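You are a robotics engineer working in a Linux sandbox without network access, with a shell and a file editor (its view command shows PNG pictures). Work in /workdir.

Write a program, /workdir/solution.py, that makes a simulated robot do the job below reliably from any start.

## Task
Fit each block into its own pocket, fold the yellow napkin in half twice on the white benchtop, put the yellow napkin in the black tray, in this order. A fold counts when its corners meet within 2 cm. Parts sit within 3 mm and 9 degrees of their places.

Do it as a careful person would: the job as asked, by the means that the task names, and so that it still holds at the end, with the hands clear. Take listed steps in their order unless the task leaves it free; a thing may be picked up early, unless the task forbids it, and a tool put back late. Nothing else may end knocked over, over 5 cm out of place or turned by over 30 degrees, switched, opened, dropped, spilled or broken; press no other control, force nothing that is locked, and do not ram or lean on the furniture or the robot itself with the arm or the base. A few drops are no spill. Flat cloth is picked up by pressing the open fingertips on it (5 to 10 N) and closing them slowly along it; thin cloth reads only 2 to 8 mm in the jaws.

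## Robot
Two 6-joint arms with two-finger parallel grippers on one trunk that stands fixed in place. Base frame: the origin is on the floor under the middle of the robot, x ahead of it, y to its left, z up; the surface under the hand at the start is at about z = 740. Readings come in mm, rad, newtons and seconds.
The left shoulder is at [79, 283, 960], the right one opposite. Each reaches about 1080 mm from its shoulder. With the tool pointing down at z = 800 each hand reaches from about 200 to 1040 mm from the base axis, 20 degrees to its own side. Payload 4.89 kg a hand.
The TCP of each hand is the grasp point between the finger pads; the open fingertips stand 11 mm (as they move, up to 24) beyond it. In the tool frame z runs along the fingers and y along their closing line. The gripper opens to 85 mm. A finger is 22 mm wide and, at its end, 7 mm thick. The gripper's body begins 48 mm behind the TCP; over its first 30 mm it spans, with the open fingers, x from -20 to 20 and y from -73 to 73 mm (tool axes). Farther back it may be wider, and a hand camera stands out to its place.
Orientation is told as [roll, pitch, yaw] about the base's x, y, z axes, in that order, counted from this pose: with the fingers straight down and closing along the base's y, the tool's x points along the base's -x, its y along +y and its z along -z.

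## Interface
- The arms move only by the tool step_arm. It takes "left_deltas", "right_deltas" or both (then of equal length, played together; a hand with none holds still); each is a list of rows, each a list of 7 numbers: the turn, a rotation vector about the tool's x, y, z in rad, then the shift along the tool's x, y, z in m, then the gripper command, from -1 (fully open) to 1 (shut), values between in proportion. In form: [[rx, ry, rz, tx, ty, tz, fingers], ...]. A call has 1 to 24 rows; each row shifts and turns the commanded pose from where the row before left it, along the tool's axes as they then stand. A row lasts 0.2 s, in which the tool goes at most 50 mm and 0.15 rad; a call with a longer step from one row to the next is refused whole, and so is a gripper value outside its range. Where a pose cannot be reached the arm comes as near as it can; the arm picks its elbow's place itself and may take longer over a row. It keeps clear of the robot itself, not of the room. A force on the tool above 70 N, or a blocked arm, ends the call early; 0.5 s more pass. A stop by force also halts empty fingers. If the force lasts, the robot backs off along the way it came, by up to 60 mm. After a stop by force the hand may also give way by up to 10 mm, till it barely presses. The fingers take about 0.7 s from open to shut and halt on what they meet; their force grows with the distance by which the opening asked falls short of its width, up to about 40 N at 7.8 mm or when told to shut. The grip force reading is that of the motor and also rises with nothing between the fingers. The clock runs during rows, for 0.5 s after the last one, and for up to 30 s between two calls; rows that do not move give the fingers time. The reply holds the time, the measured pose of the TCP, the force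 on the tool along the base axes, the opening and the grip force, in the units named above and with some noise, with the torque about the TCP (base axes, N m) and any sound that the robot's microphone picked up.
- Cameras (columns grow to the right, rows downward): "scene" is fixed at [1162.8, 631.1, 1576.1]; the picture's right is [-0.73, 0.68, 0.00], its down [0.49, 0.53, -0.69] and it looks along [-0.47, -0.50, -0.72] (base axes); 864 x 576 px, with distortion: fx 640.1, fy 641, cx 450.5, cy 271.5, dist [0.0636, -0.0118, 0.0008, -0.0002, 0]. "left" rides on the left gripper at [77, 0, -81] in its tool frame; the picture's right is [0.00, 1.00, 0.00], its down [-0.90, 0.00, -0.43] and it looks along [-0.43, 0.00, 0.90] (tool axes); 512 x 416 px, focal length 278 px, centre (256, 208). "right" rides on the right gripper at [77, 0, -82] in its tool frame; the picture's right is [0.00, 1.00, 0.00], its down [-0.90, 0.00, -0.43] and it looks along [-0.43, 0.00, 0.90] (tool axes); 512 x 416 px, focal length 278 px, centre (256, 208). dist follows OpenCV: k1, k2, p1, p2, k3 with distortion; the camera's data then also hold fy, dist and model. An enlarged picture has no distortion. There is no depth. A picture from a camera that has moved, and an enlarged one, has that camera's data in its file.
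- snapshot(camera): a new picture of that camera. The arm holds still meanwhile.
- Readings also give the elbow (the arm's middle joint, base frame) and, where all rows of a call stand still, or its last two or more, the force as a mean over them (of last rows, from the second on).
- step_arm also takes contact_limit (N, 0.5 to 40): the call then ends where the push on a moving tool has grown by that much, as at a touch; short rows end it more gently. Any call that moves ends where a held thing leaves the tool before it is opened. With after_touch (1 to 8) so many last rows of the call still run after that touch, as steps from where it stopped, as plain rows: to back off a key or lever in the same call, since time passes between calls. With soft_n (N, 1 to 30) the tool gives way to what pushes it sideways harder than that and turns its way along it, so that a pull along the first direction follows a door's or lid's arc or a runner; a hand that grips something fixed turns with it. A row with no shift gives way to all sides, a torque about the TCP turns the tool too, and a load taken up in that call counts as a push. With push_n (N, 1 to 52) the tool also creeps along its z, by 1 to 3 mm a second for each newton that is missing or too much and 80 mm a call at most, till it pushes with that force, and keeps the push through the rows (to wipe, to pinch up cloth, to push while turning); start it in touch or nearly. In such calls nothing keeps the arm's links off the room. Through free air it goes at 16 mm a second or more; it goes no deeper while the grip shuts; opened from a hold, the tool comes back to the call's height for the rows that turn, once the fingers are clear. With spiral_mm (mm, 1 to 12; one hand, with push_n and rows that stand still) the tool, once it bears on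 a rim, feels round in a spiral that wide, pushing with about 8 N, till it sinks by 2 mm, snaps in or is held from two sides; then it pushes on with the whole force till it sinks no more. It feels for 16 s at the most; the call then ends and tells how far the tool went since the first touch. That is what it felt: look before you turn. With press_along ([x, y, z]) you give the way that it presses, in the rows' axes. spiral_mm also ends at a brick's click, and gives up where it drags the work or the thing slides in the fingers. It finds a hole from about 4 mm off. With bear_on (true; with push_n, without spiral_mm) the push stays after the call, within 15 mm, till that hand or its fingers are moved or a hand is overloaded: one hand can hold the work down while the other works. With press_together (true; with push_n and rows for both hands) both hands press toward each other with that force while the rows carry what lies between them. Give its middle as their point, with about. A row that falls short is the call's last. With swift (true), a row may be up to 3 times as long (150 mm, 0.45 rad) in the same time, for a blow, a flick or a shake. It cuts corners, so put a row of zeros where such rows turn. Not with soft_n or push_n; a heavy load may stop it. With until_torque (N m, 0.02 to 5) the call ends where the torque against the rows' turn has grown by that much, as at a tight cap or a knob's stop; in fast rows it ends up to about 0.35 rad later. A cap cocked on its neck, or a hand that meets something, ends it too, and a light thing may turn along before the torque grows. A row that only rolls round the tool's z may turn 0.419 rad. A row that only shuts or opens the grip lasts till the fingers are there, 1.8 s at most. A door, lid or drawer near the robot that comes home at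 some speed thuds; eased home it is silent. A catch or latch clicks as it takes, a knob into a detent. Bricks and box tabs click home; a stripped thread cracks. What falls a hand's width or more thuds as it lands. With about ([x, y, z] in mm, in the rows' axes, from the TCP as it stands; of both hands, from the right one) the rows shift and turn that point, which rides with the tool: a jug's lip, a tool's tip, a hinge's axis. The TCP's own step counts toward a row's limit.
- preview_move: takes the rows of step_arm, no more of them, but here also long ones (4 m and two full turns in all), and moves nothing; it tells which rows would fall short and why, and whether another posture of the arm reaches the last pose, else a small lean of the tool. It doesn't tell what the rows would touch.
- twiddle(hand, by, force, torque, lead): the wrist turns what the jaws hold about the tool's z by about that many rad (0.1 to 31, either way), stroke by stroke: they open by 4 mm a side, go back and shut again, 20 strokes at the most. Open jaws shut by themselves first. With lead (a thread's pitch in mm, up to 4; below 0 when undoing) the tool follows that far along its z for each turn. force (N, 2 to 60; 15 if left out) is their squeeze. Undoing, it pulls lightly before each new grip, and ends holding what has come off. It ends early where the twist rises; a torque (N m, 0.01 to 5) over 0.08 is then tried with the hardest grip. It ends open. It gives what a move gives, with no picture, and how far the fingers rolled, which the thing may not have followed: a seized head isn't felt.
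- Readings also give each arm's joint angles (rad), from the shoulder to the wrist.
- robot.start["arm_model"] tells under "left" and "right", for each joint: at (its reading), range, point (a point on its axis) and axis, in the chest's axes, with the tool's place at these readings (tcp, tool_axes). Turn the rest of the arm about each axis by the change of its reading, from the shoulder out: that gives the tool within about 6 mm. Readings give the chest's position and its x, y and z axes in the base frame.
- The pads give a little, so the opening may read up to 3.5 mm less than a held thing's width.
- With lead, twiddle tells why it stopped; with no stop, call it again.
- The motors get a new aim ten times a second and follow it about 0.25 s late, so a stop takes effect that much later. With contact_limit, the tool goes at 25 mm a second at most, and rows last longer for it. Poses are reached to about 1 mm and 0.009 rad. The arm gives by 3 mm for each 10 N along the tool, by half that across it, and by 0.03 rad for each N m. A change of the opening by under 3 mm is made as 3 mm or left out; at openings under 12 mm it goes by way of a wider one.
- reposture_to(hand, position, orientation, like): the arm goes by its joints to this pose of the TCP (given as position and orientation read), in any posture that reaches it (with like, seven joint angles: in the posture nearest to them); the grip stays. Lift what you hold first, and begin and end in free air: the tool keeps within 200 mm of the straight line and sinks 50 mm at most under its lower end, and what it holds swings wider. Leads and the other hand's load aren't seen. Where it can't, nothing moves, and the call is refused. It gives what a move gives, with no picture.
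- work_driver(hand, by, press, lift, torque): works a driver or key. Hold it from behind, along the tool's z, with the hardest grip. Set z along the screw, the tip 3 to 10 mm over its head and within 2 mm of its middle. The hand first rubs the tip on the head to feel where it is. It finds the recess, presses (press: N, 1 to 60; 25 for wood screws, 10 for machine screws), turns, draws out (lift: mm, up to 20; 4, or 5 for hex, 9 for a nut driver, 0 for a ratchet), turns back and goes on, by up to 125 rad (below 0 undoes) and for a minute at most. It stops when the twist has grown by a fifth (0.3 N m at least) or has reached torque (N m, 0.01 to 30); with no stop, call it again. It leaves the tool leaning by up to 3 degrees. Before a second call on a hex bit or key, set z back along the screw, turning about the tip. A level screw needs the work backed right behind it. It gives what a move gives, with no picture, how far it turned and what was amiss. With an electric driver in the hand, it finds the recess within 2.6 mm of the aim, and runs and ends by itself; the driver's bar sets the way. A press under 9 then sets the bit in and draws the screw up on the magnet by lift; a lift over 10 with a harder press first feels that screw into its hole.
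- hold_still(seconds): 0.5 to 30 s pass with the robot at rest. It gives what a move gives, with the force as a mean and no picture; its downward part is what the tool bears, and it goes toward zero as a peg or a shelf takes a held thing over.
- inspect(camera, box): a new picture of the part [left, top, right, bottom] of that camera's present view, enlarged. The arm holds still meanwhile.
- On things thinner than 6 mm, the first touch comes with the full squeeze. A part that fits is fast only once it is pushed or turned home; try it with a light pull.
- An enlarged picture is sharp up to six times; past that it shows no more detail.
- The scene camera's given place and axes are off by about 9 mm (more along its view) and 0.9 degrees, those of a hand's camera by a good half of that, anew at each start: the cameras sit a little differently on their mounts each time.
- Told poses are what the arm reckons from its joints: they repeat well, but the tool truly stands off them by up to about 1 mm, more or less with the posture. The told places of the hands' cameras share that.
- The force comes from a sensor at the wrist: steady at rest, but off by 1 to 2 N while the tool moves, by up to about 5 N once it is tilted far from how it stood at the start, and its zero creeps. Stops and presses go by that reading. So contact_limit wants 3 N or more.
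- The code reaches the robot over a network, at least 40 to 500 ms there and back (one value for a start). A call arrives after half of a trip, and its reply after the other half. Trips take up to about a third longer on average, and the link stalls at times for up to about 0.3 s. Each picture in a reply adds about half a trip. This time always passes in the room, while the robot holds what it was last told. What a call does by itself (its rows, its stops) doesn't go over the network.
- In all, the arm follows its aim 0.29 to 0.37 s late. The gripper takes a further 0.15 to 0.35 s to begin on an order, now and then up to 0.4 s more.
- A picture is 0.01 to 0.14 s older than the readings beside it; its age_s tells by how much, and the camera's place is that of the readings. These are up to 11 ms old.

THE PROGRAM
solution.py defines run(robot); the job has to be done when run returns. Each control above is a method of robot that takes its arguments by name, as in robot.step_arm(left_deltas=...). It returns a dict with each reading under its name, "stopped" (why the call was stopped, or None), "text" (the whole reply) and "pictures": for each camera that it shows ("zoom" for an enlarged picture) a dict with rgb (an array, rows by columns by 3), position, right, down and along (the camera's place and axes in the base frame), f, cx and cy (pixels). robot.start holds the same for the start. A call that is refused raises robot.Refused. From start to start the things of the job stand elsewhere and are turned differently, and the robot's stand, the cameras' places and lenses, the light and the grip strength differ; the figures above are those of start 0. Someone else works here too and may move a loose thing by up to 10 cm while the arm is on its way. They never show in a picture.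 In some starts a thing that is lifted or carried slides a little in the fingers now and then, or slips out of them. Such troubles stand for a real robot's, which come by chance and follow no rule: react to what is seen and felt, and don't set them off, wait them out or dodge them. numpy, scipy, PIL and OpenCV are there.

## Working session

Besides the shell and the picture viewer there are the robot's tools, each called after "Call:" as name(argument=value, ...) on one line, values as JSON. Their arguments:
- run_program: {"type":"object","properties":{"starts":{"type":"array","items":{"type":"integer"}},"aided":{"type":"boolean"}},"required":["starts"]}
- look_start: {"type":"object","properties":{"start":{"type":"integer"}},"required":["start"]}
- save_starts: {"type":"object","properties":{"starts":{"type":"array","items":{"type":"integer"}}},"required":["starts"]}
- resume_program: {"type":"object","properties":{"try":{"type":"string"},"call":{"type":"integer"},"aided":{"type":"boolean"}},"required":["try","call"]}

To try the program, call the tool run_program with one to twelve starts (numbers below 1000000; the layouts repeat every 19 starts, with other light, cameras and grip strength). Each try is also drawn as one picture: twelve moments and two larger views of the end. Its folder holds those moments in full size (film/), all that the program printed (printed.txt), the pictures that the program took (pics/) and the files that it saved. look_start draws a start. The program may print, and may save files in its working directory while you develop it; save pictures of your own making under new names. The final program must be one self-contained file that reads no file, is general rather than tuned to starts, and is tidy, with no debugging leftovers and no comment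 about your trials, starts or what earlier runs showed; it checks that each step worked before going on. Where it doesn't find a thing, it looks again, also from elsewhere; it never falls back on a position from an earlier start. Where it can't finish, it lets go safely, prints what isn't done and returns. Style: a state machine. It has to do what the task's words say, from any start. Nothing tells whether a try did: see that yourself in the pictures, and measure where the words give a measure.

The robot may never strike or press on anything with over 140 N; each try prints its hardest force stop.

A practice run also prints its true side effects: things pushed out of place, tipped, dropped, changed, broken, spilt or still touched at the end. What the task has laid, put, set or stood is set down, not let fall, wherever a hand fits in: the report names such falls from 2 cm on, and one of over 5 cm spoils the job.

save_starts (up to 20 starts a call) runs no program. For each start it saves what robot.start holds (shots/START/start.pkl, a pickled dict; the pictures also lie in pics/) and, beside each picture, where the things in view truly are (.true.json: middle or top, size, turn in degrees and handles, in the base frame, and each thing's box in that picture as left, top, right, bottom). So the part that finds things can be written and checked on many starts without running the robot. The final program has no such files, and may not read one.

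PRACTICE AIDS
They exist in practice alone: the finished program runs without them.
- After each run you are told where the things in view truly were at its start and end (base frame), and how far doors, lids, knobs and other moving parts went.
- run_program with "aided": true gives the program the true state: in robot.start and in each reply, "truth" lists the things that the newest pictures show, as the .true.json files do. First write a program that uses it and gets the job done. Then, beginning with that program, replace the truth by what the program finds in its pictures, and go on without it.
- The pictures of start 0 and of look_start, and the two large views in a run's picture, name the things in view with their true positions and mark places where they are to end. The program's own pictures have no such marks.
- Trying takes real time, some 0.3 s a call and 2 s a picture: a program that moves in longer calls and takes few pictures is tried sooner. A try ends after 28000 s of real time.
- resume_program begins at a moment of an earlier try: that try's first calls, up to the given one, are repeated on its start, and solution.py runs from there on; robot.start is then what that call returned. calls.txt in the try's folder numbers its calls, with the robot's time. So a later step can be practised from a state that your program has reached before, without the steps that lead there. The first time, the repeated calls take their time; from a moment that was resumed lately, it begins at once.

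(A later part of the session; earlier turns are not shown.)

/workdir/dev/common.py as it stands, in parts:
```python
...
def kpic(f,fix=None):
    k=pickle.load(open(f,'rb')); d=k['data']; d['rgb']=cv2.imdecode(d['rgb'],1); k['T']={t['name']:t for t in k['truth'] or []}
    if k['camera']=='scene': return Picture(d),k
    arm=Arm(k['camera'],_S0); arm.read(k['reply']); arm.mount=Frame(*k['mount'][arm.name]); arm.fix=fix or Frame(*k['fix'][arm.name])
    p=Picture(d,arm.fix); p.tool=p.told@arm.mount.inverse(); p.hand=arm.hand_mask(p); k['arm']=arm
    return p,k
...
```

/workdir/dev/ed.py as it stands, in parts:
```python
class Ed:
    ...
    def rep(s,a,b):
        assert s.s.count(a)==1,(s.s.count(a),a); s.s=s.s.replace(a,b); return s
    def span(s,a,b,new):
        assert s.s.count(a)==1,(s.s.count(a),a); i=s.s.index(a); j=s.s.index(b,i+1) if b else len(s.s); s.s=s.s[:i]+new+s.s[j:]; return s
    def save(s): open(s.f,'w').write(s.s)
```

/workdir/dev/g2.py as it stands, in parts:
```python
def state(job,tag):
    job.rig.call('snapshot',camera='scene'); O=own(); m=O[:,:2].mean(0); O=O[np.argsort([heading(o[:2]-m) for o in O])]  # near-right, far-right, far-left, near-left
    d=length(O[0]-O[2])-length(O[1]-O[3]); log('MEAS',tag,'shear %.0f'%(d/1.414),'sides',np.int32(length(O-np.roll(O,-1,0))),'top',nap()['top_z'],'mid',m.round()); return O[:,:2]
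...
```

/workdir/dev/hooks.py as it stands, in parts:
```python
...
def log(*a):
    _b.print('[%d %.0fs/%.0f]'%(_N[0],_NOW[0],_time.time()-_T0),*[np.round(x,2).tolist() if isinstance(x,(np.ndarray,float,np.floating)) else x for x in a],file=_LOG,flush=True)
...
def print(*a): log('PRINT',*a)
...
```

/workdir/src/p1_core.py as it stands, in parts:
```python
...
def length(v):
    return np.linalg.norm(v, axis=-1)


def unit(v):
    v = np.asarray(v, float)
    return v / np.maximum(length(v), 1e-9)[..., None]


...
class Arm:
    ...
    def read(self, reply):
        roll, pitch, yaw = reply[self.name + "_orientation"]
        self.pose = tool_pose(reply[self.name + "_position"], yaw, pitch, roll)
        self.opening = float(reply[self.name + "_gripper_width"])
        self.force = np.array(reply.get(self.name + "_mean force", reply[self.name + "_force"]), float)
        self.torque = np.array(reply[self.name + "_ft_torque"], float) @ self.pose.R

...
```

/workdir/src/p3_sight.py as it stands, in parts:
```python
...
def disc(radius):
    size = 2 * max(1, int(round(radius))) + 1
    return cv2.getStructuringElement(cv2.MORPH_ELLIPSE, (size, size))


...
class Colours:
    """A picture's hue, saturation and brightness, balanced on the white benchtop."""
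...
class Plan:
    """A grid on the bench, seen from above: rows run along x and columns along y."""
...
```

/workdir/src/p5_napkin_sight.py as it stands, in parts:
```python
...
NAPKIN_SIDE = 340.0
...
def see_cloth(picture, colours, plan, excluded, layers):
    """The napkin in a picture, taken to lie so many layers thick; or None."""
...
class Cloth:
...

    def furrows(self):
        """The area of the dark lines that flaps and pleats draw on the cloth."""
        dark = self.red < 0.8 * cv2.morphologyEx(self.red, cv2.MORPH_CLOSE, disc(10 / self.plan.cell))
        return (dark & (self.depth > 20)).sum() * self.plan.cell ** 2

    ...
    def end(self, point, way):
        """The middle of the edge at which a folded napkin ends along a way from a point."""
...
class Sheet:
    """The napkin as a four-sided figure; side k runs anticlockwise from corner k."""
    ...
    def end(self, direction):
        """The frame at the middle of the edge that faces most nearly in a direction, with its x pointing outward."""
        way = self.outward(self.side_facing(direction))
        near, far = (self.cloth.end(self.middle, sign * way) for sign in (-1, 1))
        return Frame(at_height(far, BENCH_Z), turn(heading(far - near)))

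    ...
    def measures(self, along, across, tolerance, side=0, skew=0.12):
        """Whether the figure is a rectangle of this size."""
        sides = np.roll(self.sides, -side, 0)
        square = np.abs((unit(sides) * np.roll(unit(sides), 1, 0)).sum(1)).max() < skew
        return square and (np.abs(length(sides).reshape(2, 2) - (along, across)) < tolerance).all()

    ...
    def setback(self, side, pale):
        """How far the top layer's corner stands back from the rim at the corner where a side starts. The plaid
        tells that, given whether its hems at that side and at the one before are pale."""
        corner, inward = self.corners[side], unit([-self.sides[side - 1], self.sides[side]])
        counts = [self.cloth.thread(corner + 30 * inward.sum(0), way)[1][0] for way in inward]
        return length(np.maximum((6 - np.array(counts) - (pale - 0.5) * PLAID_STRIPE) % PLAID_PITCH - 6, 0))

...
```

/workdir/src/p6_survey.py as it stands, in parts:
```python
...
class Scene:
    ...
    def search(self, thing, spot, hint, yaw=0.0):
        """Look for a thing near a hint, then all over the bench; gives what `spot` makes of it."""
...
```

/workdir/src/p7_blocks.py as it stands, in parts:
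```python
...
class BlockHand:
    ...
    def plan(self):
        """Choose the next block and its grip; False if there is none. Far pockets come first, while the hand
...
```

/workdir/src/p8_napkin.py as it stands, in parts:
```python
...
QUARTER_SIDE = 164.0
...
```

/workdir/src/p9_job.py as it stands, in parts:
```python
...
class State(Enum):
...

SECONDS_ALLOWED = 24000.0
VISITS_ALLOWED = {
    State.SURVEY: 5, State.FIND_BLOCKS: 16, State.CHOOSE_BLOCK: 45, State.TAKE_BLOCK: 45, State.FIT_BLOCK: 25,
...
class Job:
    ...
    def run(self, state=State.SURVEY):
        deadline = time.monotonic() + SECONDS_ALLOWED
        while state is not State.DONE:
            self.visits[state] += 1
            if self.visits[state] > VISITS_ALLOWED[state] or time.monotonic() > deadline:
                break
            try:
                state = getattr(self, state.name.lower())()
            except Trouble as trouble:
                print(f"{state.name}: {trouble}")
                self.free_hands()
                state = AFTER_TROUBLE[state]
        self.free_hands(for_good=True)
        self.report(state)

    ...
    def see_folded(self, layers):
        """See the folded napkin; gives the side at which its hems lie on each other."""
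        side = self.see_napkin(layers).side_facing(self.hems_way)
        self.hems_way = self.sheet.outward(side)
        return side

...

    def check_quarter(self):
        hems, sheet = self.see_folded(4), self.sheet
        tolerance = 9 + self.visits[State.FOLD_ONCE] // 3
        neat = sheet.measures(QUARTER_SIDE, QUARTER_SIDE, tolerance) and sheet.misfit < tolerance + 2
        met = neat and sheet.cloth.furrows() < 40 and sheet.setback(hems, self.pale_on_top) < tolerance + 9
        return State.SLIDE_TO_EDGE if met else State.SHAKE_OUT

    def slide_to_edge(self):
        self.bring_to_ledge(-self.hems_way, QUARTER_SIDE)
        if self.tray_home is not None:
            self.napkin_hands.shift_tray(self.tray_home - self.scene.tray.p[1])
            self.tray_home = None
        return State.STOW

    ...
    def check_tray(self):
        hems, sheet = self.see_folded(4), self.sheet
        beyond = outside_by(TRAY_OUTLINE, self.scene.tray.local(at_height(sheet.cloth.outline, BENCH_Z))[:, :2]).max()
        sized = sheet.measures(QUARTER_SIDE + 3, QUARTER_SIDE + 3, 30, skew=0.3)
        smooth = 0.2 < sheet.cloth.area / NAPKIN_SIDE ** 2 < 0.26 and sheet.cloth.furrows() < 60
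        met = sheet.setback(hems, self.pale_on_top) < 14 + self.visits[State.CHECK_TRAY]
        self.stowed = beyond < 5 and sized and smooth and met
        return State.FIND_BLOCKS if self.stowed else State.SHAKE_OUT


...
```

```bash
cd /workdir && sed -n 255,330p src/p8_napkin.py; sed -n 80,140p dev/hooks.py; cat dev/tail.py; python3 -m pyflakes --version; ls -d */ | tail -30; cat dev/lg.sh
```

```text
                rows[arm] = [arm.row(arm.pose, tip @ arm.pose.shifted(-tip.p)), arm.still(), arm.still()]
            if not any(rolls.values()):
                break
            self.rig.play(rows, **options)
        return options

    def close_along(self, arms, pressing):
        """Shut the fingers slowly while they press, going on where a finger's sticking and slipping ends the call."""
        for _ in range(4):
            rows = {arm: [] for arm in arms}
            for order, arm in product((*np.arange(max(arm.opening for arm in arms) - 1, 12.4, -6.25), 0, 0), arms):
                arm.order = min(order, arm.opening)
                rows[arm].append(arm.still())
            if not self.rig.play(rows, **pressing):
                break

    def pinch(self, grasp, force):
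        """Press the open fingertips on the cloth and close them slowly along it."""
        poses = self.approach(grasp)
        for arms in self.together():
            self.close_along(arms, self.press({arm: poses[arm] for arm in arms}, force))
        self.check_held()

    def edge_hold(self, ledge, pitches=EDGE_PITCHES):
        """The pitch and the twist with which the right hand can get under cloth at a ledge, or None."""
        arm = self.rig.right
        twists = sorted((0, np.pi), key=lambda twist: abs(arm.posture(pitched(ledge, 0, 0, 0, twist)).twist))
        for pitch, twist in product(pitches, twists):
            arm.order, poses = scooping(ledge, pitch, twist)
            if self.rig.allows(arm, self.rig.crossing(arm, poses[0]) + poses[1:]):
                return pitch, twist
        return None

    def take_edge(self, ledge, depth, least):
        """Take the overhanging end of a folded napkin of some depth by its faces, with the right hand; gives the
        hand's pitch and twist. If a layer droops too far to be caught, it lets go, asks for less overhang
        and gives None."""
        arm, hold = self.rig.right, self.edge_hold(ledge, EDGE_PITCHES + (0.5,))
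        if hold is None:
            raise Trouble("the right hand cannot get under the folded napkin's edge")
        arm.order, poses = scooping(ledge, *hold)
        self.rig.travel(arm, poses[0])
        self.holds[arm] = Hold(0.0, hold[0])
        self.rig.go({arm: poses[1:]}, step=(25, 10, 8, 6, 6), rest=1)
        orders = (*np.linspace(arm.order, 13, int(arm.order / 8)), 0)
        poses = [pitched(ledge, -2, 10, *hold, max(order, 4)) for order in orders]
        rows = []
        for arm.order, a, b in zip(orders[1:], poses, poses[1:]):
            rows.append(arm.row(a, b))
        self.rig.play({arm: rows + [arm.still()] * 4})
        self.rig.set_fingers({arm: 0}, rest=3)
        self.check_held(least)
        if hangs_over(self.rig.view(arm), ledge):
            self.let_edge_go()
            self.overhangs[depth] = max(self.overhangs[depth] - 4, 18)
            return None
        return hold

    def let_edge_go(self, shift=0 * UP):
        self.rig.set_fingers({self.rig.right: 18})
        self.withdraw(shift, back=30)

    def check_held(self, least=-1.0):
        for arm in self.holds:
            if not least < arm.opening < 14:
                raise Trouble(f"the {arm.name} jaws read {arm.opening:.1f} mm, which is not a good pinch of cloth")

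    def lay_hem(self, station, way):
        """Come down while backing off, which lays the hem beyond the pinch outward, and let go."""
        low = station._replace(middle=station.middle - (way * 28, 0), height=5)
        self.carry([low._replace(height=10), low], step=8)
        self.rig.set_fingers({arm: 24 for arm in self.holds})
        self.withdraw(28 * UP)

    def withdraw(self, shift, back=0.0):
        """Draw the hands away from the cloth, by a shift and back along their fingers, and lift them."""
        if _TAG[0]=='check_half': O=s.corners
        t=_TAG[0]; _TAG[0]='s_'+t; self.rig.overview(prism(np.vstack([s.corners+25,s.corners-25]),740,770)); _TAG[0]=t
    return s
Job.see_napkin=_sn2
def glance(H,tag):
    t=_TAG[0]; _TAG[0]=tag; P=np.array([tip_of(a)[:2] for a in H.holds]); z=max(tip_of(a)[2] for a in H.holds)
    H.rig.overview(prism(np.vstack([P+90,P-90]),740,z+20)); _TAG[0]=t
    if 'yellow napkin' in _TRUTH: lognap(tag)
_pi=NapkinHands.pinch
def _pi2(self,g,*f):
    log('PINCH line %.2f cost %.2f'%(g.line-ACROSS,g.cost),*[(a.name[0],g.places[a].round().tolist(),np.round(h,2).tolist(),'corner at %.0f'%length(own()[:,:2]-g.places[a]).min() if 'yellow napkin' in _TRUTH else '') for a,h in g.holds.items()])
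    try: _pi(self,g,*f)
    finally: log('PINCHED',[a.opening for a in g.holds])
    if False:
        t=_TAG[0]; _TAG[0]='p_'+t
        for a in g.holds:
            p=tip_of(a); y=a.pose.R[:,1]; self.rig.view(a,np.array([p+70*y,p-70*y,p+UP*30,p-UP*20]))
        _TAG[0]=t
NapkinHands.pinch=_pi2
_sf=NapkinHands.take_edge
def _sf2(self,ledge,depth,least):
    arm=self.rig.right
    try: r=_sf(self,ledge,depth,least); log("EDGE",r); return r
    finally:
        log('FACES',arm.name,arm.opening,'pitch %.2f'%arm.pose.lean,ledge.p[:2].round())
        pass
NapkinHands.take_edge=_sf2
_ha=NapkinHands.hang
def _ha2(self,here,start):
    _ha(self,here,start)
    if _TAG[0]!='spread': glance(self,'h_'+_TAG[0])
NapkinHands.hang=_ha2
_dt=NapkinHands.draw_taut
def _dt2(self,*s):
    r=_dt(self,*s); log('TAUT',r); return r
NapkinHands.draw_taut=_dt2

_tu=NapkinHands.tug
def _tu2(self,g,puller,by):
    log('TUG by %.0f'%by,puller.name[0],*[(a.name[0],g.places[a].round().tolist(),np.round(h,2).tolist()) for a,h in g.holds.items()]); _tu(self,g,puller,by)
NapkinHands.tug=_tu2
_sm=Job.smooth
def _sm2(self):
    log('SLACK',[[int(s.amount) for s in g] for g in self.sheet.slacks()]); return _sm(self)
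Job.smooth=_sm2
_fe=Job.far_end
def _fe2(self,inland,depth):
    f=self.sheet.end(inland); log('FAR',f.p[:2],'over',-self.ledge.local(f.carry((-depth,0,0)))[0],'yaw',f.yaw); return _fe(self,inland,depth)
Job.far_end=_fe2
_ir=NapkinHands.iron
def _ir2(self,c,o,level=0.0,press=True):
    log('IRON',c,o,level,press); _ir(self,c,o,level,press)
NapkinHands.iron=_ir2
_run=run
def run(robot):
    try: _run(robot)
    except Exception as e:
        log('CRASH',_tbk.format_exc()); _b.print('CRASH',repr(e)[:80])
__pycache__/
dev/
pics/
runs/
shots/
src/
src_037/
start0/
v/
#!/bin/bash
# lg.sh run pattern [width]
for d in runs/$(printf %03d $1)_start*; do echo "== ${d##*_}"; grep -E "$2" $d/log.txt | cut -c1-${3:-170}; done
python3.13: No module named pyflakes
```

```bash
cd /workdir && cat > /tmp/speed.py <<'E'
import glob,re,sys,collections
for run in ['088','089','090','091','092','093','094','095']:
    fs=glob.glob(f'/workdir/**/{run}_*/**/log.txt',recursive=True)
    out=[]
    for f in fs:
        L=[re.match(r'\[(\d+) (\d+)s/(\d+)\]',l) for l in open(f)]
        L=[tuple(map(int,m.groups())) for m in L if m]
        if len(L)>20: out.append(((L[-1][2]-L[3][2])/max(L[-1][1]-L[3][1],1),L[-1][2],L[-1][0]))
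    print(run,len(fs),[(round(a,2),b,c) for a,b,c in out])
E
timeout 60 python3 /tmp/speed.py
```

```text
088 1 [(1.26, 658, 44)]
089 1 [(1.82, 662, 150)]
090 1 [(1.85, 625, 138)]
091 12 [(1.79, 2378, 648), (1.77, 3195, 792), (1.76, 3047, 832), (1.71, 3589, 1016), (1.67, 2679, 707), (1.01, 1017, 499), (0.95, 679, 389), (1.79, 3148, 815), (1.86, 3729, 1003), (1.74, 3405, 860), (1.91, 3043, 778), (1.77, 3107, 800)]
092 0 []
093 1 [(2.63, 714, 25)]
094 1 [(0.96, 297, 108)]
095 12 [(2.06, 3492, 841), (1.85, 3446, 853), (2.37, 3484, 693), (1.74, 3221, 871), (1.82, 3621, 933), (1.84, 3876, 956), (1.92, 3421, 763), (1.1, 596, 285), (1.78, 3907, 1006), (1.72, 3413, 859), (1.02, 92, 48), (1.75, 3409, 919)]
```

```bash
cd /workdir && ls -lt dev/*.py /tmp/*.py | head -24; cat dev/common.py; grep -n "def allows" -A22 src/p1_core.py; grep -n "def view" -A25 src/p1_core.py; dev/lg.sh 95 'CHECK (quarter|tray)' | grep -v '^==' | wc -l
```

```text
-rw-r--r-- 1 agent agent  466 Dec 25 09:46 /tmp/speed.py
-rw-r--r-- 1 agent agent 7216 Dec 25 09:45 dev/hooks.py
-rw-r--r-- 1 agent agent 7574 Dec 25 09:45 /tmp/e2.py
-rw-r--r-- 1 agent agent  701 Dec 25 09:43 /tmp/h.py
-rw-r--r-- 1 agent agent 1502 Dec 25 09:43 /tmp/g2.py
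-rw-r--r-- 1 agent agent  805 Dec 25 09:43 /tmp/c.py
-rw-r--r-- 1 agent agent  689 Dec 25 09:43 /tmp/g.py
-rw-r--r-- 1 agent agent 1032 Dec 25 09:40 /tmp/t.py
-rw-r--r-- 1 agent agent 1293 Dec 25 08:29 dev/b1.py
-rw-r--r-- 1 agent agent  175 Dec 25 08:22 dev/j2.py
-rw-r--r-- 1 agent agent 2782 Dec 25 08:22 dev/res_146.py
-rw-r--r-- 1 agent agent 1416 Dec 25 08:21 dev/sb2.py
-rw-r--r-- 1 agent agent 8598 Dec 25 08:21 /tmp/e1.py
-rw-r--r-- 1 agent agent 1086 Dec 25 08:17 dev/sb.py
-rw-r--r-- 1 agent agent  883 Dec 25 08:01 dev/j1.py
-rw-r--r-- 1 agent agent 2780 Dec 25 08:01 dev/res_136.py
-rw-r--r-- 1 agent agent 1592 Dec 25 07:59 dev/tugs.py
-rw-r--r-- 1 agent agent 1038 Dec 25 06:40 dev/b2.py
-rw-r--r-- 1 agent agent  149 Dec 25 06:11 dev/i2.py
-rw-r--r-- 1 agent agent  964 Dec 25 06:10 dev/q8.py
-rw-r--r-- 1 agent agent  865 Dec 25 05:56 dev/i1.py
-rw-r--r-- 1 agent agent 2782 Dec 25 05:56 dev/res_109.py
-rw-r--r-- 1 agent agent 2748 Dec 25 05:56 dev/res_111.py
-rw-r--r-- 1 agent agent 1062 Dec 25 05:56 dev/mkres.py
import json,pickle,glob,sys,os,time
for _f in sorted(glob.glob('/workdir/src/p*.py')): exec(compile(open(_f).read(),_f,'exec'))
def start(i):
    T={}
    for c in ['left','right','scene']:
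        for t in json.load(open(f'/workdir/shots/{i}/pics/000_{c}.true.json'))['things']: T[t['name']]=t
    return pickle.load(open(f'/workdir/shots/{i}/start.pkl','rb')),T
def tblock(sh,t):
    R=turn(np.radians(t['yaw'])); c=(sh.section.max(0)+sh.section.min(0))/2
    return Frame(np.array(t['centre'])-R@at_height(c,0),R)
def tboard(t): return Frame(at_height(t['centre'],760),turn(np.radians(t['yaw'])))
_S0=start(0)[0]
def kpic(f,fix=None):
    k=pickle.load(open(f,'rb')); d=k['data']; d['rgb']=cv2.imdecode(d['rgb'],1); k['T']={t['name']:t for t in k['truth'] or []}
    if k['camera']=='scene': return Picture(d),k
    arm=Arm(k['camera'],_S0); arm.read(k['reply']); arm.mount=Frame(*k['mount'][arm.name]); arm.fix=fix or Frame(*k['fix'][arm.name])
    p=Picture(d,arm.fix); p.tool=p.told@arm.mount.inverse(); p.hand=arm.hand_mask(p); k['arm']=arm
    return p,k
def sheet(ims,cols,out='/workdir/v/a.png',w=512):
    h=int(w*ims[0].shape[0]/ims[0].shape[1])
    ims=[cv2.resize(np.ascontiguousarray(i[...,::-1]),(w,h),interpolation=cv2.INTER_AREA) for i in ims]
    while len(ims)%cols: ims.append(ims[0]*0)
    cv2.imwrite(out,np.vstack([np.hstack(ims[i:i+cols]) for i in range(0,len(ims),cols)]))
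def text(im,s,y=16): cv2.putText(im,s,(4,y),0,.5,(0,255,0),1); return im
443:    def allows(self, arm, path):
444-        """Whether a hand can go through some way points without meeting the robot itself."""
445-        return arm.reaches(*path) and "fall short" not in self.preview({arm: path})
446-
447-    def crossing(self, arm, goal, height=TRAVEL_Z):
448-        """Way points that rise to a safe height, cross over and come down on the goal."""
449-        return [arm.pose.raised(max(0.0, height - arm.pose.p[2])),
450-                goal.raised(max(0.0, height - goal.p[2])), goal]
451-
452-    def park(self, arm):
453-        self.travel(arm, arm.parking)
454-
455-    def clear_way(self, paths):
456-        """Whether the arms keep apart along these way points."""
457-        here, gap = {arm: arm.pose for arm in paths}, np.inf
458-        for goals in zip(*paths.values()):
459-            legs = {arm: arm.between(here[arm], goal, (0.25, 0.5, 0.75, 1)) for arm, goal in zip(paths, goals)}
460-            gap = min(gap, *(self.arm_gap(dict(zip(legs, poses))) for poses in zip(*legs.values())))
461-            here = dict(zip(paths, goals))
462-        return gap > 200 or gap > 5 and "other arm" not in self.preview(paths)
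463-
464-    def travel(self, arm, goal, height=TRAVEL_Z):
465-        """Take one hand to a pose over everything on the bench; the other one makes way if it has to."""
486:    def view(self, arm, points=None):
487-        """A picture from a hand's camera, enlarged on some points if they are given."""
488-        if points is None:
489-            data = self.call("snapshot", camera=arm.name)["pictures"][arm.name]
490-        else:
491-            box = self.box_round(self.lens[arm.name], arm.pose @ arm.mount @ arm.fix, points)
492-            data = self.call("inspect", camera=arm.name, box=box)["pictures"]["zoom"]
493-        picture = Picture(data, arm.fix)
494-        picture.tool = picture.told @ arm.mount.inverse()
495-        picture.hand = arm.hand_mask(picture)
496-        return picture
497-
498-    def overview(self, points=None):
499-        """A picture from the fixed camera, enlarged on some points if they are given."""
500-        if points is None:
501-            return Picture(self.call("snapshot", camera="scene")["pictures"]["scene"])
502-        box = self.box_round(self.lens["scene"], self.lens["scene"].camera, points)
503-        return Picture(self.call("inspect", camera="scene", box=box)["pictures"]["zoom"])
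504-
505-    @staticmethod
506-    def box_round(lens, camera, points):
507-        pixels = np.clip(lens.pixels(points, camera), 0, lens.size)
508-        low, high = pixels.min(0), pixels.max(0)
509-        half = lens.size * np.clip(((high - low) / lens.size).max(), 1 / 6, 1) / 2
510-        middle = np.clip((low + high) / 2, half, lens.size - half)
511-        return [int(round(v)) for v in (*(middle - half), *(middle + half))]
22
```

```bash
cd /workdir && grep -l setback dev/*.py /tmp/*.py; for f in $(grep -l 'setback' dev/*.py | grep -v b1.py | head -2); do echo "## $f"; cat $f; done; grep -n "def find_napkin" -A48 src/p6_survey.py
```

```text
dev/b1.py
dev/sb.py
dev/sb2.py
/tmp/e1.py
## dev/sb.py
exec(open('dev/common.py').read())
import re
for d in sorted(glob.glob('runs/09[0-9]_start*')+glob.glob('runs/089_start*')+glob.glob('runs/086_start*')):
    if not os.path.exists(d+'/log.txt'): continue
    for l in open(d+'/log.txt'):
        m=re.match(r'\[(\d+) .*GAPS (check_[qt]\w+) .*MAX (\d+)',l)
        if not m or (d[5:8]=='086' and 'tray' in m.group(2)): continue
        p,k=kpic(d+'/k/%03d.pkl'%int(m.group(1))); O=np.array(k['T']['yellow napkin']['own_corners']); mid=np.array(k['T']['yellow napkin']['centre'])[:2]
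        c=see_cloth(p,Colours(p,k['tint']),Plan(mid-140,mid+140,1.25),np.zeros(p.hand.shape,bool),4)
        if c is None: continue
        s=Sheet(c); side=int(length(s.corners-np.median(O[:,:2],0)).argmin()); u,v=s.outward(side),s.outward(side-1)
        P=np.c_[O[:,:2]@u,O[:,:2]@v]; P=P.max(0)-P
        print(d[5:8]+d[14:],m.group(2)[6],m.group(3),'pale',np.int32(np.round(s.setbacks(side,(1,1)))),'yel',np.int32(np.round(s.setbacks(side,(0,0)))),'true',[(i,*np.int32(np.round(P[i])).tolist(),int(O[i,2]-740)) for i in np.argsort(-O[:,2]).tolist()])
## dev/sb2.py
exec(open('dev/common.py').read())
import re
def sheet_at(d,n,layers,R):
    p,k=kpic(d+'/k/%03d.pkl'%n); mid=np.array(k['T']['yellow napkin']['centre'])[:2]
    c=see_cloth(p,Colours(p,k['tint']),Plan(mid-R,mid+R,1.25),np.zeros(p.hand.shape,bool),layers)
    return Sheet(c),np.array(k['T']['yellow napkin']['own_corners'])
for d in sorted(glob.glob('runs/091_start*')):
    last=None; st=None; pale=None
    for l in open(d+'/log.txt'):
        m=re.match(r'\[(\d+) \S+ (\w+) (.*)',l)
        if not m: continue
        n,kind,rest=int(m.group(1)),m.group(2),m.group(3)
        if kind=='STATE': st=rest.split()[0]
        if kind=='CLOTH': last=n
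        if kind=='PINCH' and st=='fold_once':
            pr=np.array(eval(re.search(r"\('r', (\[[^\]]*\])",rest).group(1))); s,_=sheet_at(d,last,1,260)
            r=int(length(s.corners+s.sides/2-pr).argmin()); pale=np.roll(s.pale_hems(),-r)[[1,0]]
        if kind=='GAPS' and rest.startswith(('check_q','check_t')):
            s,O=sheet_at(d,n,4,150); side=int(length(s.corners-np.median(O[:,:2],0)).argmin()); u,v=s.outward(side),s.outward(side-1)
            P=np.c_[O[:,:2]@u,O[:,:2]@v]; P=P.max(0)-P
            print(d[14:],rest[6],re.search(r'MAX (\d+)',rest).group(1),np.int32(pale),'setback %.0f'%s.setback(side,pale),'other %.0f'%s.setback(side,~pale),'true',[(*np.int32(np.round(P[i])).tolist(),int(O[i,2]-740)) for i in np.argsort(-O[:,2]).tolist()])
199:    def find_napkin(self, hint=None, layers=1):
200-        """See the whole napkin from above, and the tray too if it shows."""
201-        def spot(picture, colours):
202-            self.tray = self.spot_tray(picture, colours) or self.tray
203-            return self.spot_napkin(picture, colours)
204-
205-        if hint is None:
206-            hint = getattr(self.napkin or self.hint(self.spot_napkin), "middle", None)
207-        rough = self.search("the napkin", spot, hint, SIDEWAYS)
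208-        views = (430, SIDEWAYS, 50), (500, SIDEWAYS, 90), (470, 0.0, 70), (520, -0.8, 70)
209-        for distance, yaw, ahead in (*views, (None, 0, 0)):
210-            if rough.whole:
211-                box = prism(rough.outline + 30 * unit(rough.outline - rough.middle), BENCH_Z, BENCH_Z + 30)
212-                reach = np.ptp(rough.outline, axis=0) / 2 + 40
213-                plan = Plan(rough.middle - reach, rough.middle + reach, 1.25)
214-                cloth = self.spot_napkin(*self.look(box), plan, layers)
215-                if cloth and cloth.whole:
216-                    self.napkin = cloth
217-                    return cloth
218-            if distance:
219-                target = at_height(rough.middle - ahead * towards(yaw), BENCH_Z)
220-                rough = spot(*self.look_from(self.arm.facing(target, distance, yaw))) or rough
221-        raise Trouble("part of the napkin stays hidden")
```

```bash
cd /workdir && cat > /tmp/f.py <<'E'
exec(open('dev/common.py').read())
import re
for d in sorted(glob.glob('runs/09[0-9]_start*')+glob.glob('runs/089_start*')+glob.glob('runs/086_start*')):
    if not os.path.exists(d+'/log.txt'): continue
    txt=open(d+'/log.txt').read()
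    for m in re.finditer(r'\[(\d+) .*GAPS (check_[qt]\w+) .*MAX (\d+)',txt):
        if (d[5:8]=='086' and 'tray' in m.group(2)): continue
        ch=re.search(r'CHECK (quarter|tray).*',txt[m.end():m.end()+1500])
        p,k=kpic(d+'/k/%03d.pkl'%int(m.group(1))); O=np.array(k['T']['yellow napkin']['own_corners']); mid=np.array(k['T']['yellow napkin']['centre'])[:2]
        c=see_cloth(p,Colours(p,k['tint']),Plan(mid-140,mid+140,1.25),np.zeros(p.hand.shape,bool),4)
        if c is None: continue
        s=Sheet(c); side=int(length(s.corners-np.median(O[:,:2],0)).argmin())
        dark=(c.red < 0.8 * cv2.morphologyEx(c.red, cv2.MORPH_CLOSE, disc(10 / c.plan.cell)))&(c.depth>20)
        dist=length(c.plan.places-s.corners[side])
        sk=np.abs((unit(s.sides) * np.roll(unit(s.sides), 1, 0)).sum(1)).max()
        print(d[5:8]+d[14:],m.group(2)[6],'gap',m.group(3),np.int32(length(s.sides)).tolist(),'sk %.2f mf %.0f ar %.3f'%(sk,s.misfit,c.area/340**2),'fur',[int((dark&(dist<r)).sum()*1.56) for r in (80,110,400)],ch.group(0)[12:] if ch else '')
E
python3 /tmp/f.py
```

```text
086100 q gap 26 [167, 163, 178, 163] sk 0.08 mf 9 ar 0.245 fur [0, 0, 0] r SHAKE_OUT 26 fur 0
086100 q gap 18 [173, 164, 175, 161] sk 0.03 mf 8 ar 0.247 fur [0, 0, 0] r SHAKE_OUT 18 fur 0
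086102 q gap 14 [164, 164, 169, 162] sk 0.02 mf 7 ar 0.235 fur [0, 0, 0] r SLIDE_TO_EDGE 14 fur 0
086106 q gap 19 [163, 162, 169, 165] sk 0.04 mf 4 ar 0.235 fur [0, 0, 0] r SLIDE_TO_EDGE 19 fur 0
086108 q gap 17 [162, 161, 164, 169] sk 0.05 mf 3 ar 0.233 fur [0, 0, 0] r SLIDE_TO_EDGE 17 fur 0
086109 q gap 21 [166, 162, 163, 165] sk 0.03 mf 4 ar 0.233 fur [0, 0, 0] r SLIDE_TO_EDGE 21 fur 0
086111 q gap 26 [164, 162, 164, 167] sk 0.02 mf 4 ar 0.234 fur [0, 0, 0] r SLIDE_TO_EDGE 26 fur 0
086111 q gap 21 [164, 164, 162, 161] sk 0.03 mf 4 ar 0.231 fur [0, 0, 0] r SLIDE_TO_EDGE 21 fur 0
086113 q gap 52 [168, 162, 159, 164] sk 0.05 mf 5 ar 0.231 fur [73, 73, 73] r SLIDE_TO_EDGE 52 fur 78
086119 q gap 14 [171, 165, 169, 159] sk 0.06 mf 5 ar 0.239 fur [0, 0, 0] r SLIDE_TO_EDGE 14 fur 0
08695 q gap 35 [163, 159, 162, 165] sk 0.03 mf 6 ar 0.228 fur [0, 0, 0] r SLIDE_TO_EDGE 35 fur 0
08695 q gap 10 [165, 160, 164, 165] sk 0.04 mf 5 ar 0.233 fur [0, 0, 0] r SLIDE_TO_EDGE 10 fur 0
08698 q gap 8 [164, 162, 165, 165] sk 0.01 mf 4 ar 0.234 fur [0, 0, 0] r SLIDE_TO_EDGE 8 fur 0
089111 q gap 18 [167, 166, 162, 166] sk 0.04 mf 4 ar 0.236 fur [0, 0, 0] r SLIDE_TO_EDGE 18 fur 0
089111 t gap 28 [166, 169, 165, 167] sk 0.04 mf 6 ar 0.241 fur [0, 0, 0] IND_BLOCKS 28 fur 0
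090111 q gap 18 [167, 164, 162, 166] sk 0.04 mf 5 ar 0.235 fur [0, 0, 0] r SLIDE_TO_EDGE 18 fur 0
090111 t gap 17 [170, 173, 157, 158] sk 0.18 mf 7 ar 0.235 fur [0, 0, 0] IND_BLOCKS 17 fur 0
091134 q gap 14 [163, 161, 167, 166] sk 0.05 mf 5 ar 0.234 fur [0, 0, 0] r SLIDE_TO_EDGE 14 fur 0
091134 t gap 14 [172, 172, 159, 159] sk 0.15 mf 5 ar 0.236 fur [0, 0, 0] IND_BLOCKS 14 fur 0
091135 q gap 11 [164, 163, 163, 163] sk 0.02 mf 5 ar 0.231 fur [0, 0, 0] r SLIDE_TO_EDGE 11 fur 0
091135 t gap 11 [167, 171, 150, 164] sk 0.14 mf 22 ar 0.219 fur [0, 0, 0] IND_BLOCKS 11 fur 0
091136 q gap 45 [163, 167, 163, 162] sk 0.03 mf 5 ar 0.234 fur [0, 0, 0] r SLIDE_TO_EDGE 45 fur 0
091136 t gap 142 [165, 216, 212, 182] sk 0.30 mf 42 ar 0.293 fur [70, 98, 123] HAKE_OUT 142 fur 130
091138 q gap 21 [165, 169, 159, 170] sk 0.03 mf 5 ar 0.238 fur [0, 0, 0] r SLIDE_TO_EDGE 21 fur 0
091138 t gap 13 [167, 166, 168, 169] sk 0.03 mf 5 ar 0.244 fur [0, 0, 0] IND_BLOCKS 13 fur 0
091139 q gap 50 [166, 163, 158, 162] sk 0.05 mf 4 ar 0.229 fur [15, 15, 15] r SLIDE_TO_EDGE 50 fur 12
091139 t gap 56 [173, 172, 147, 159] sk 0.24 mf 9 ar 0.227 fur [0, 0, 0] HAKE_OUT 56 fur 0
091140 q gap 7 [163, 162, 165, 164] sk 0.02 mf 4 ar 0.233 fur [0, 0, 0] r SLIDE_TO_EDGE 7 fur 0
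091140 t gap 71 [189, 177, 72, 196] sk 0.69 mf 16 ar 0.181 fur [0, 0, 0] HAKE_OUT 71 fur 0
091141 q gap 88 [163, 163, 158, 178] sk 0.09 mf 6 ar 0.240 fur [248, 252, 277] r SHAKE_OUT 88 fur 288
091143 q gap 21 [161, 162, 168, 163] sk 0.06 mf 7 ar 0.231 fur [0, 0, 0] r SLIDE_TO_EDGE 21 fur 0
091143 t gap 29 [165, 170, 177, 172] sk 0.11 mf 12 ar 0.251 fur [0, 0, 0] IND_BLOCKS 29 fur 0
091145 q gap 20 [167, 164, 161, 166] sk 0.03 mf 3 ar 0.235 fur [0, 0, 0] r SLIDE_TO_EDGE 20 fur 0
091145 t gap 15 [176, 174, 141, 158] sk 0.35 mf 20 ar 0.216 fur [0, 0, 0] HAKE_OUT 15 fur 0
091145 q gap 7 [166, 162, 166, 165] sk 0.02 mf 5 ar 0.236 fur [0, 0, 0] r SLIDE_TO_EDGE 7 fur 0
091145 t gap 6 [165, 171, 164, 160] sk 0.07 mf 5 ar 0.236 fur [0, 0, 0] IND_BLOCKS 6 fur 0
091149 q gap 53 [165, 163, 160, 163] sk 0.02 mf 4 ar 0.231 fur [0, 0, 0] r SLIDE_TO_EDGE 53 fur 0
091149 t gap 45 [167, 174, 155, 154] sk 0.22 mf 7 ar 0.228 fur [0, 0, 0] IND_BLOCKS 45 fur 0
091149 q gap 19 [164, 163, 161, 171] sk 0.05 mf 8 ar 0.235 fur [0, 0, 0] r SLIDE_TO_EDGE 19 fur 0
091149 t gap 23 [183, 175, 154, 145] sk 0.33 mf 10 ar 0.228 fur [0, 0, 0] HAKE_OUT 23 fur 0
093136 q gap 12 [165, 165, 164, 167] sk 0.02 mf 4 ar 0.237 fur [0, 0, 0] r SLIDE_TO_EDGE 12 fur 0
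095152 q gap 9 [164, 161, 162, 164] sk 0.03 mf 3 ar 0.231 fur [0, 0, 1] r SLIDE_TO_EDGE 9 fur 2 setback 4
095152 t gap 7 [172, 170, 160, 166] sk 0.09 mf 5 ar 0.241 fur [0, 0, 17] IND_BLOCKS 7 fur 16 setback 8
095154 q gap 12 [166, 162, 159, 162] sk 0.05 mf 3 ar 0.229 fur [0, 0, 39] r SHAKE_OUT 12 fur 42 setback 0
095155 q gap 14 [161, 161, 165, 165] sk 0.03 mf 3 ar 0.231 fur [0, 0, 0] r SLIDE_TO_EDGE 14 fur 0 setback 7
095155 t gap 122 [168, 165, 168, 151] sk 0.25 mf 14 ar 0.220 fur [0, 0, 0] IND_BLOCKS 122 fur 0 setback 10
095155 q gap 13 [162, 162, 168, 165] sk 0.06 mf 5 ar 0.234 fur [0, 0, 0] r SLIDE_TO_EDGE 13 fur 0 setback 8
095155 t gap 11 [162, 167, 170, 157] sk 0.09 mf 6 ar 0.233 fur [0, 0, 0] IND_BLOCKS 11 fur 0 setback 9
095157 q gap 12 [164, 164, 161, 168] sk 0.06 mf 5 ar 0.233 fur [0, 0, 0] r SLIDE_TO_EDGE 12 fur 0 setback 8
095157 t gap 234 [170, 250, 169, 158] sk 0.47 mf 14 ar 0.281 fur [0, 0, 51] HAKE_OUT 234 fur 52 setback 11
095158 q gap 18 [150, 161, 170, 166] sk 0.15 mf 5 ar 0.227 fur [54, 251, 287] r SHAKE_OUT 18 fur 292 setback 5
095161 q gap 14 [160, 162, 166, 165] sk 0.05 mf 5 ar 0.232 fur [0, 0, 7] r SLIDE_TO_EDGE 14 fur 5 setback 3
095161 t gap 176 [189, 183, 163, 129] sk 0.40 mf 23 ar 0.216 fur [0, 0, 0] HAKE_OUT 176 fur 0 setback 28
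095161 q gap 19 [163, 159, 166, 164] sk 0.04 mf 5 ar 0.231 fur [0, 0, 6] r SLIDE_TO_EDGE 19 fur 5 setback 7
095161 t gap 32 [171, 141, 161, 173] sk 0.25 mf 22 ar 0.215 fur [0, 0, 0] IND_BLOCKS 32 fur 0 setback 10
095163 q gap 10 [162, 168, 165, 163] sk 0.04 mf 7 ar 0.235 fur [0, 0, 0] r SLIDE_TO_EDGE 10 fur 0 setback 7
095163 q gap 12 [163, 160, 164, 164] sk 0.02 mf 3 ar 0.232 fur [0, 0, 0] r SLIDE_TO_EDGE 12 fur 0 setback 4
095163 t gap 19 [169, 173, 142, 157] sk 0.26 mf 8 ar 0.222 fur [0, 0, 0] IND_BLOCKS 19 fur 0 setback 9
095165 q gap 11 [162, 165, 163, 165] sk 0.01 mf 4 ar 0.232 fur [0, 0, 9] r SLIDE_TO_EDGE 11 fur 11 setback 6
095170 q gap 9 [165, 163, 160, 166] sk 0.03 mf 3 ar 0.232 fur [0, 0, 0] r SLIDE_TO_EDGE 9 fur 0 setback 0
095170 t gap 13 [168, 187, 159, 140] sk 0.40 mf 10 ar 0.223 fur [0, 0, 0] HAKE_OUT 13 fur 0 setback 4
095170 q gap 16 [166, 164, 165, 165] sk 0.04 mf 4 ar 0.236 fur [0, 0, 0] r SLIDE_TO_EDGE 16 fur 0 setback 4
095170 q gap 9 [149, 165, 170, 165] sk 0.08 mf 6 ar 0.228 fur [0, 0, 0] r SHAKE_OUT 9 fur 0 setback 3
```

```bash
cd /workdir && cp -r src /tmp/src_ctx16a && cat > /tmp/e3.py <<'E'
exec(open('dev/ed.py').read())
e=Ed('p5')
e.rep('''    def furrows(self):
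        """The area of the dark lines that flaps and pleats draw on the cloth."""''','''    def furrows(self, corner):
        """The area of the dark lines that flaps and pleats draw on the cloth near a corner."""''')
e.rep('''(dark & (self.depth > 20)).sum()''','''(dark & (self.depth > 20) & (length(self.plan.places - corner) < 110)).sum()''')
e.save()
e=Ed('p9')
e.span('''    def check_quarter(self):''','''    def slide_to_edge(self):''','''    def corners_meet(self, hems, tolerance):
        """Whether the top layer of the twice folded napkin lies smoothly up to the loose corners."""
        sheet = self.sheet
        return sheet.cloth.furrows(sheet.corners[hems]) < 40 and sheet.setback(hems, self.pale_on_top) < tolerance

    def check_quarter(self):
        hems, sheet = self.see_folded(4), self.sheet
        patience = self.visits[State.FOLD_ONCE] // 3
        neat = sheet.measures(QUARTER_SIDE, QUARTER_SIDE, 17 + patience, skew=0.14) and sheet.misfit < 11 + patience
        return State.SLIDE_TO_EDGE if neat and self.corners_meet(hems, 17 + patience) else State.SHAKE_OUT

''')
e.span('''        sized = sheet.measures(QUARTER_SIDE + 3''','''        return State.FIND_BLOCKS if self.stowed''','''        patience = self.visits[State.CHECK_TRAY] // 2
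        neat = sheet.measures(QUARTER_SIDE, QUARTER_SIDE, 30, skew=0.42) and sheet.misfit < 13 + patience
        neat = neat and 0.21 < sheet.cloth.area / NAPKIN_SIDE ** 2 < 0.255
        self.stowed = beyond < 5 and neat and self.corners_meet(hems, 15 + patience)
''')
e.rep('''            except Trouble as trouble:
                print(f"{state.name}: {trouble}")''','''            except (Trouble, *UNREADABLE) as trouble:
                print(f"{state.name}: {trouble}")''')
e.rep('''SECONDS_ALLOWED = 24000.0
''','''UNREADABLE = ValueError, IndexError, cv2.error  # what the geometry raises on a picture that shows nothing it can use
SECONDS_ALLOWED = 24000.0
''')
e.save()
E
python3 /tmp/e3.py; grep -n "furrows\|^QUARTER_SIDE\|^OVERHANGS" src/*.py; sed -n 335,445p src/p1_core.py; cat /tmp/g2.py /tmp/h.py
```

```text
src/p5_napkin_sight.py:129:    def furrows(self, corner):
src/p8_napkin.py:12:QUARTER_SIDE = 164.0
src/p8_napkin.py:13:OVERHANGS = {HALF_LENGTH: 24.0, QUARTER_SIDE: 24.5}
src/p9_job.py:303:        return sheet.cloth.furrows(sheet.corners[hems]) < 40 and sheet.setback(hems, self.pale_on_top) < tolerance
    def between(self, a, b, fractions):
        first, last = self.angles(a), self.angles(b)
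        return [self.drawn_in(tool_pose(a.p + (b.p - a.p) * t, *(first + (last - first) * t)))
                for t in fractions]

    def rows_needed(self, a, b, step):
        return max(length(b.p - a.p) / step, length(self.angles(b) - self.angles(a)) / ROW_TURN)

    def row(self, a, b):
        step = a.inverse() @ b
        fingers = np.clip(1 - 2 * self.order / FULL_OPENING, -1, 1)
        return [float(v) for v in (*rotvec_of(step.R), *(step.p / 1000), fingers)]

    def still(self):
        return self.row(self.pose, self.pose)

    def hand_mask(self, picture):
        """Where this hand's own fingers show in its camera's picture."""
        mask = np.zeros(picture.rgb.shape[:2], bool)
        for x, y, z in hand_boxes(self.opening)[4:]:
            grown = [(min(r) - 1.5, max(r) + 1.5) for r in (x, y, z)]
            mask |= picture.outline_mask(picture.tool.carry(box_corners(*grown)))
        for x, y, z in [((-20, 20), (-75, 75), (-70, -36))]:
            mask |= picture.outline_mask(picture.tool.carry(box_corners(x, y, z)))
        return mask


class Rig:
    """The robot's controls, in terms of poses and pictures."""

    def __init__(self, robot):
        self.robot = robot
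        self.left, self.right = self.arms = [Arm(name, robot.start) for name in ("left", "right")]
        self.lens = {name: Picture(data) for name, data in robot.start["pictures"].items()}
        self.reply = robot.start

    def other(self, arm):
        return self.right if arm is self.left else self.left

    def arm_gap(self, poses):
        """The room between the two arms, with one or both at the given poses."""
        a, b = (arm.bulk(poses.get(arm, arm.pose)) for arm in self.arms)
        return float((length(a[:, None, :3] - b[:, :3]) - a[:, None, 3] - b[:, 3]).min())

    def call(self, control, **arguments):
        try:
            reply = getattr(self.robot, control)(**arguments)
        except self.robot.Refused as refusal:
            raise Trouble(f"{control} was refused: {refusal}") from None
        if "left_position" in reply:
            self.reply = reply
            for arm in self.arms:
                arm.read(reply)
        return reply

    def play(self, rows, **options):
        """Play rows for one or both hands; gives the reason of a stop, or None."""
        for first in range(0, len(next(iter(rows.values()))), 24):
            part = {arm.name + "_deltas": own[first:first + 24] for arm, own in rows.items()}
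            reply = self.call("step_arm", **part, **options)
            if reply["stopped"]:
                return reply["stopped"]
        return None

    def plan_rows(self, paths, step):
        """Rows through each hand's way points; the hands pass their way points together."""
        here = {arm: arm.pose for arm in paths}
        rows = {arm: [] for arm in paths}
        steps = np.broadcast_to(step, len(next(iter(paths.values()))))
        for goals, step in zip(zip(*paths.values()), steps):
            legs = dict(zip(paths, goals))
            count = max(1, int(np.ceil(max(a.rows_needed(here[a], g, step) for a, g in legs.items()))))
            for _ in range(30):
                fractions = np.arange(1, count + 1) / count
                poses = {a: [here[a]] + a.between(here[a], g, fractions) for a, g in legs.items()}
                new = {a: [a.row(p, q) for p, q in zip(own, own[1:])] for a, own in poses.items()}
                every = np.vstack(list(new.values()))
                if length(every[:, :3]).max() < 0.149 and length(every[:, 3:6]).max() < 0.0495:
                    break
                count += 1 + count // 5
            for arm in paths:
                rows[arm] += new[arm]
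                here[arm] = poses[arm][-1]
        return rows

    def move(self, paths, step=ROW_SHIFT, rest=0, **options):
        """Move through way points at `step` mm a row; gives the reason of a stop, or None."""
        rows = self.plan_rows(paths, step)
        return self.play({arm: own + [arm.still()] * rest for arm, own in rows.items()}, **options)

    def go(self, paths, step=ROW_SHIFT, rest=0):
        """A move through free air that has to arrive."""
        stop = self.move(paths, step, rest)
        for arm, path in paths.items():
            miss = length(arm.pose.p - arm.drawn_in(path[-1]).p)
            if stop or miss > 20:
                raise Trouble(f"the {arm.name} hand ended {miss:.0f} mm short ({stop or 'out of reach'})")

    def preview(self, paths):
        """What the robot says of a move through some way points."""
        rows = {}
        for arm, path in paths.items():
            poses = [arm.pose]
            for goal in path:
                poses += arm.between(poses[-1], goal, (1 / 3, 2 / 3, 1))
            rows[arm.name + "_deltas"] = [arm.row(a, b) for a, b in zip(poses, poses[1:])]
        return self.call("preview_move", **rows)["text"]

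    def allows(self, arm, path):
        """Whether a hand can go through some way points without meeting the robot itself."""
        return arm.reaches(*path) and "fall short" not in self.preview({arm: path})
exec(open('dev/common.py').read())
import re
ims=[]
for d in sorted(glob.glob('runs/09[15]_start*')):
    for l in open(d+'/log.txt'):
        m=re.match(r'\[(\d+) \S+ +(\w+) (.*)',l)
        if not m: continue
        k,r=m.group(2),m.group(3)
        if k=='FACES': w=r.split()[1]; led=eval(r[r.index('['):])
        if k=='pic' and ('g_stow' in r or 'g_fold_twice' in r):
            p,kk=kpic(d+'/k/%03d.pkl'%int(m.group(1))); ledge=Frame((*led,740),turn(np.pi/2*(led[1]<-500)))
            S=pickle.load(open('shots/0/start.pkl','rb'))
            tint=[pickle.load(open(f,'rb'))['tint'] for f in sorted(glob.glob(d+'/k/*.pkl'))[1:2]][0]
            out=[]
            for zs in ((-20,-10),(-26,-14)):
                pts=ledge.carry(np.array([(-7,y,z) for y in np.arange(-24,25,2.) for z in np.arange(*zs,1.5)])); px=p.pixels(pts)
                px=px[p.shows(px)]
                rgb=sample(cv2.GaussianBlur(np.float32(p.rgb),(0,0),2),px)
                f=(rgb[:,1]-rgb[:,2])/(rgb[:,0]+rgb[:,1]+6); g=(rgb[:,0]-rgb[:,1])/(rgb[:,0]+rgb[:,1]+6)
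                out+=[len(px),np.percentile(f,(50,80)).round(2),np.percentile(g,50).round(2),rgb.mean(0).round()]
            print(d[5:8],d[14:],r.split()[1][2:6],w,*out)
            if 'stow' in r:
                im=np.uint8(255*(p.rgb/255.)**0.55)
                for q in px[::3]: cv2.circle(im,tuple(np.int32(q)),0,(0,255,255),-1)
                ims.append(text(im[110:400,110:400].copy(),d[14:]))
sheet(ims[:4]+ims[11:16]+ims[20:21],5,w=290)
exec(open('dev/common.py').read())
d='runs/095_start166'; sh=[s for s in SHAPES if s.name=='half-round'][0]
for f in sorted(glob.glob(d+'/k/*.pkl')):
    n=int(f[-7:-4])
    if 172<=n<=179 or 26<=n<=37:
        p,k=kpic(f)
        if k['tag']!='find_blocks' or 'half-round block' not in k['T']: continue
        T=k['T']; b=tboard(T['block board']) if 'block board' in T else b; t=tblock(sh,T['half-round block']); C=Colours(p,k['tint'])
        fit=find_block(p,C,sh,b,p.on_level(p.size*(0.5,0.4),740),380,{})
        print(n,fit and (round(fit.support,2),(fit.frame.p-t.p).round(),round(fit.frame.lean,2)),'true fit',round(fit_block(p,sh,t,on_level(3,0.1),(4,2,1)).support,2),p.pixels(t.p).round())
```

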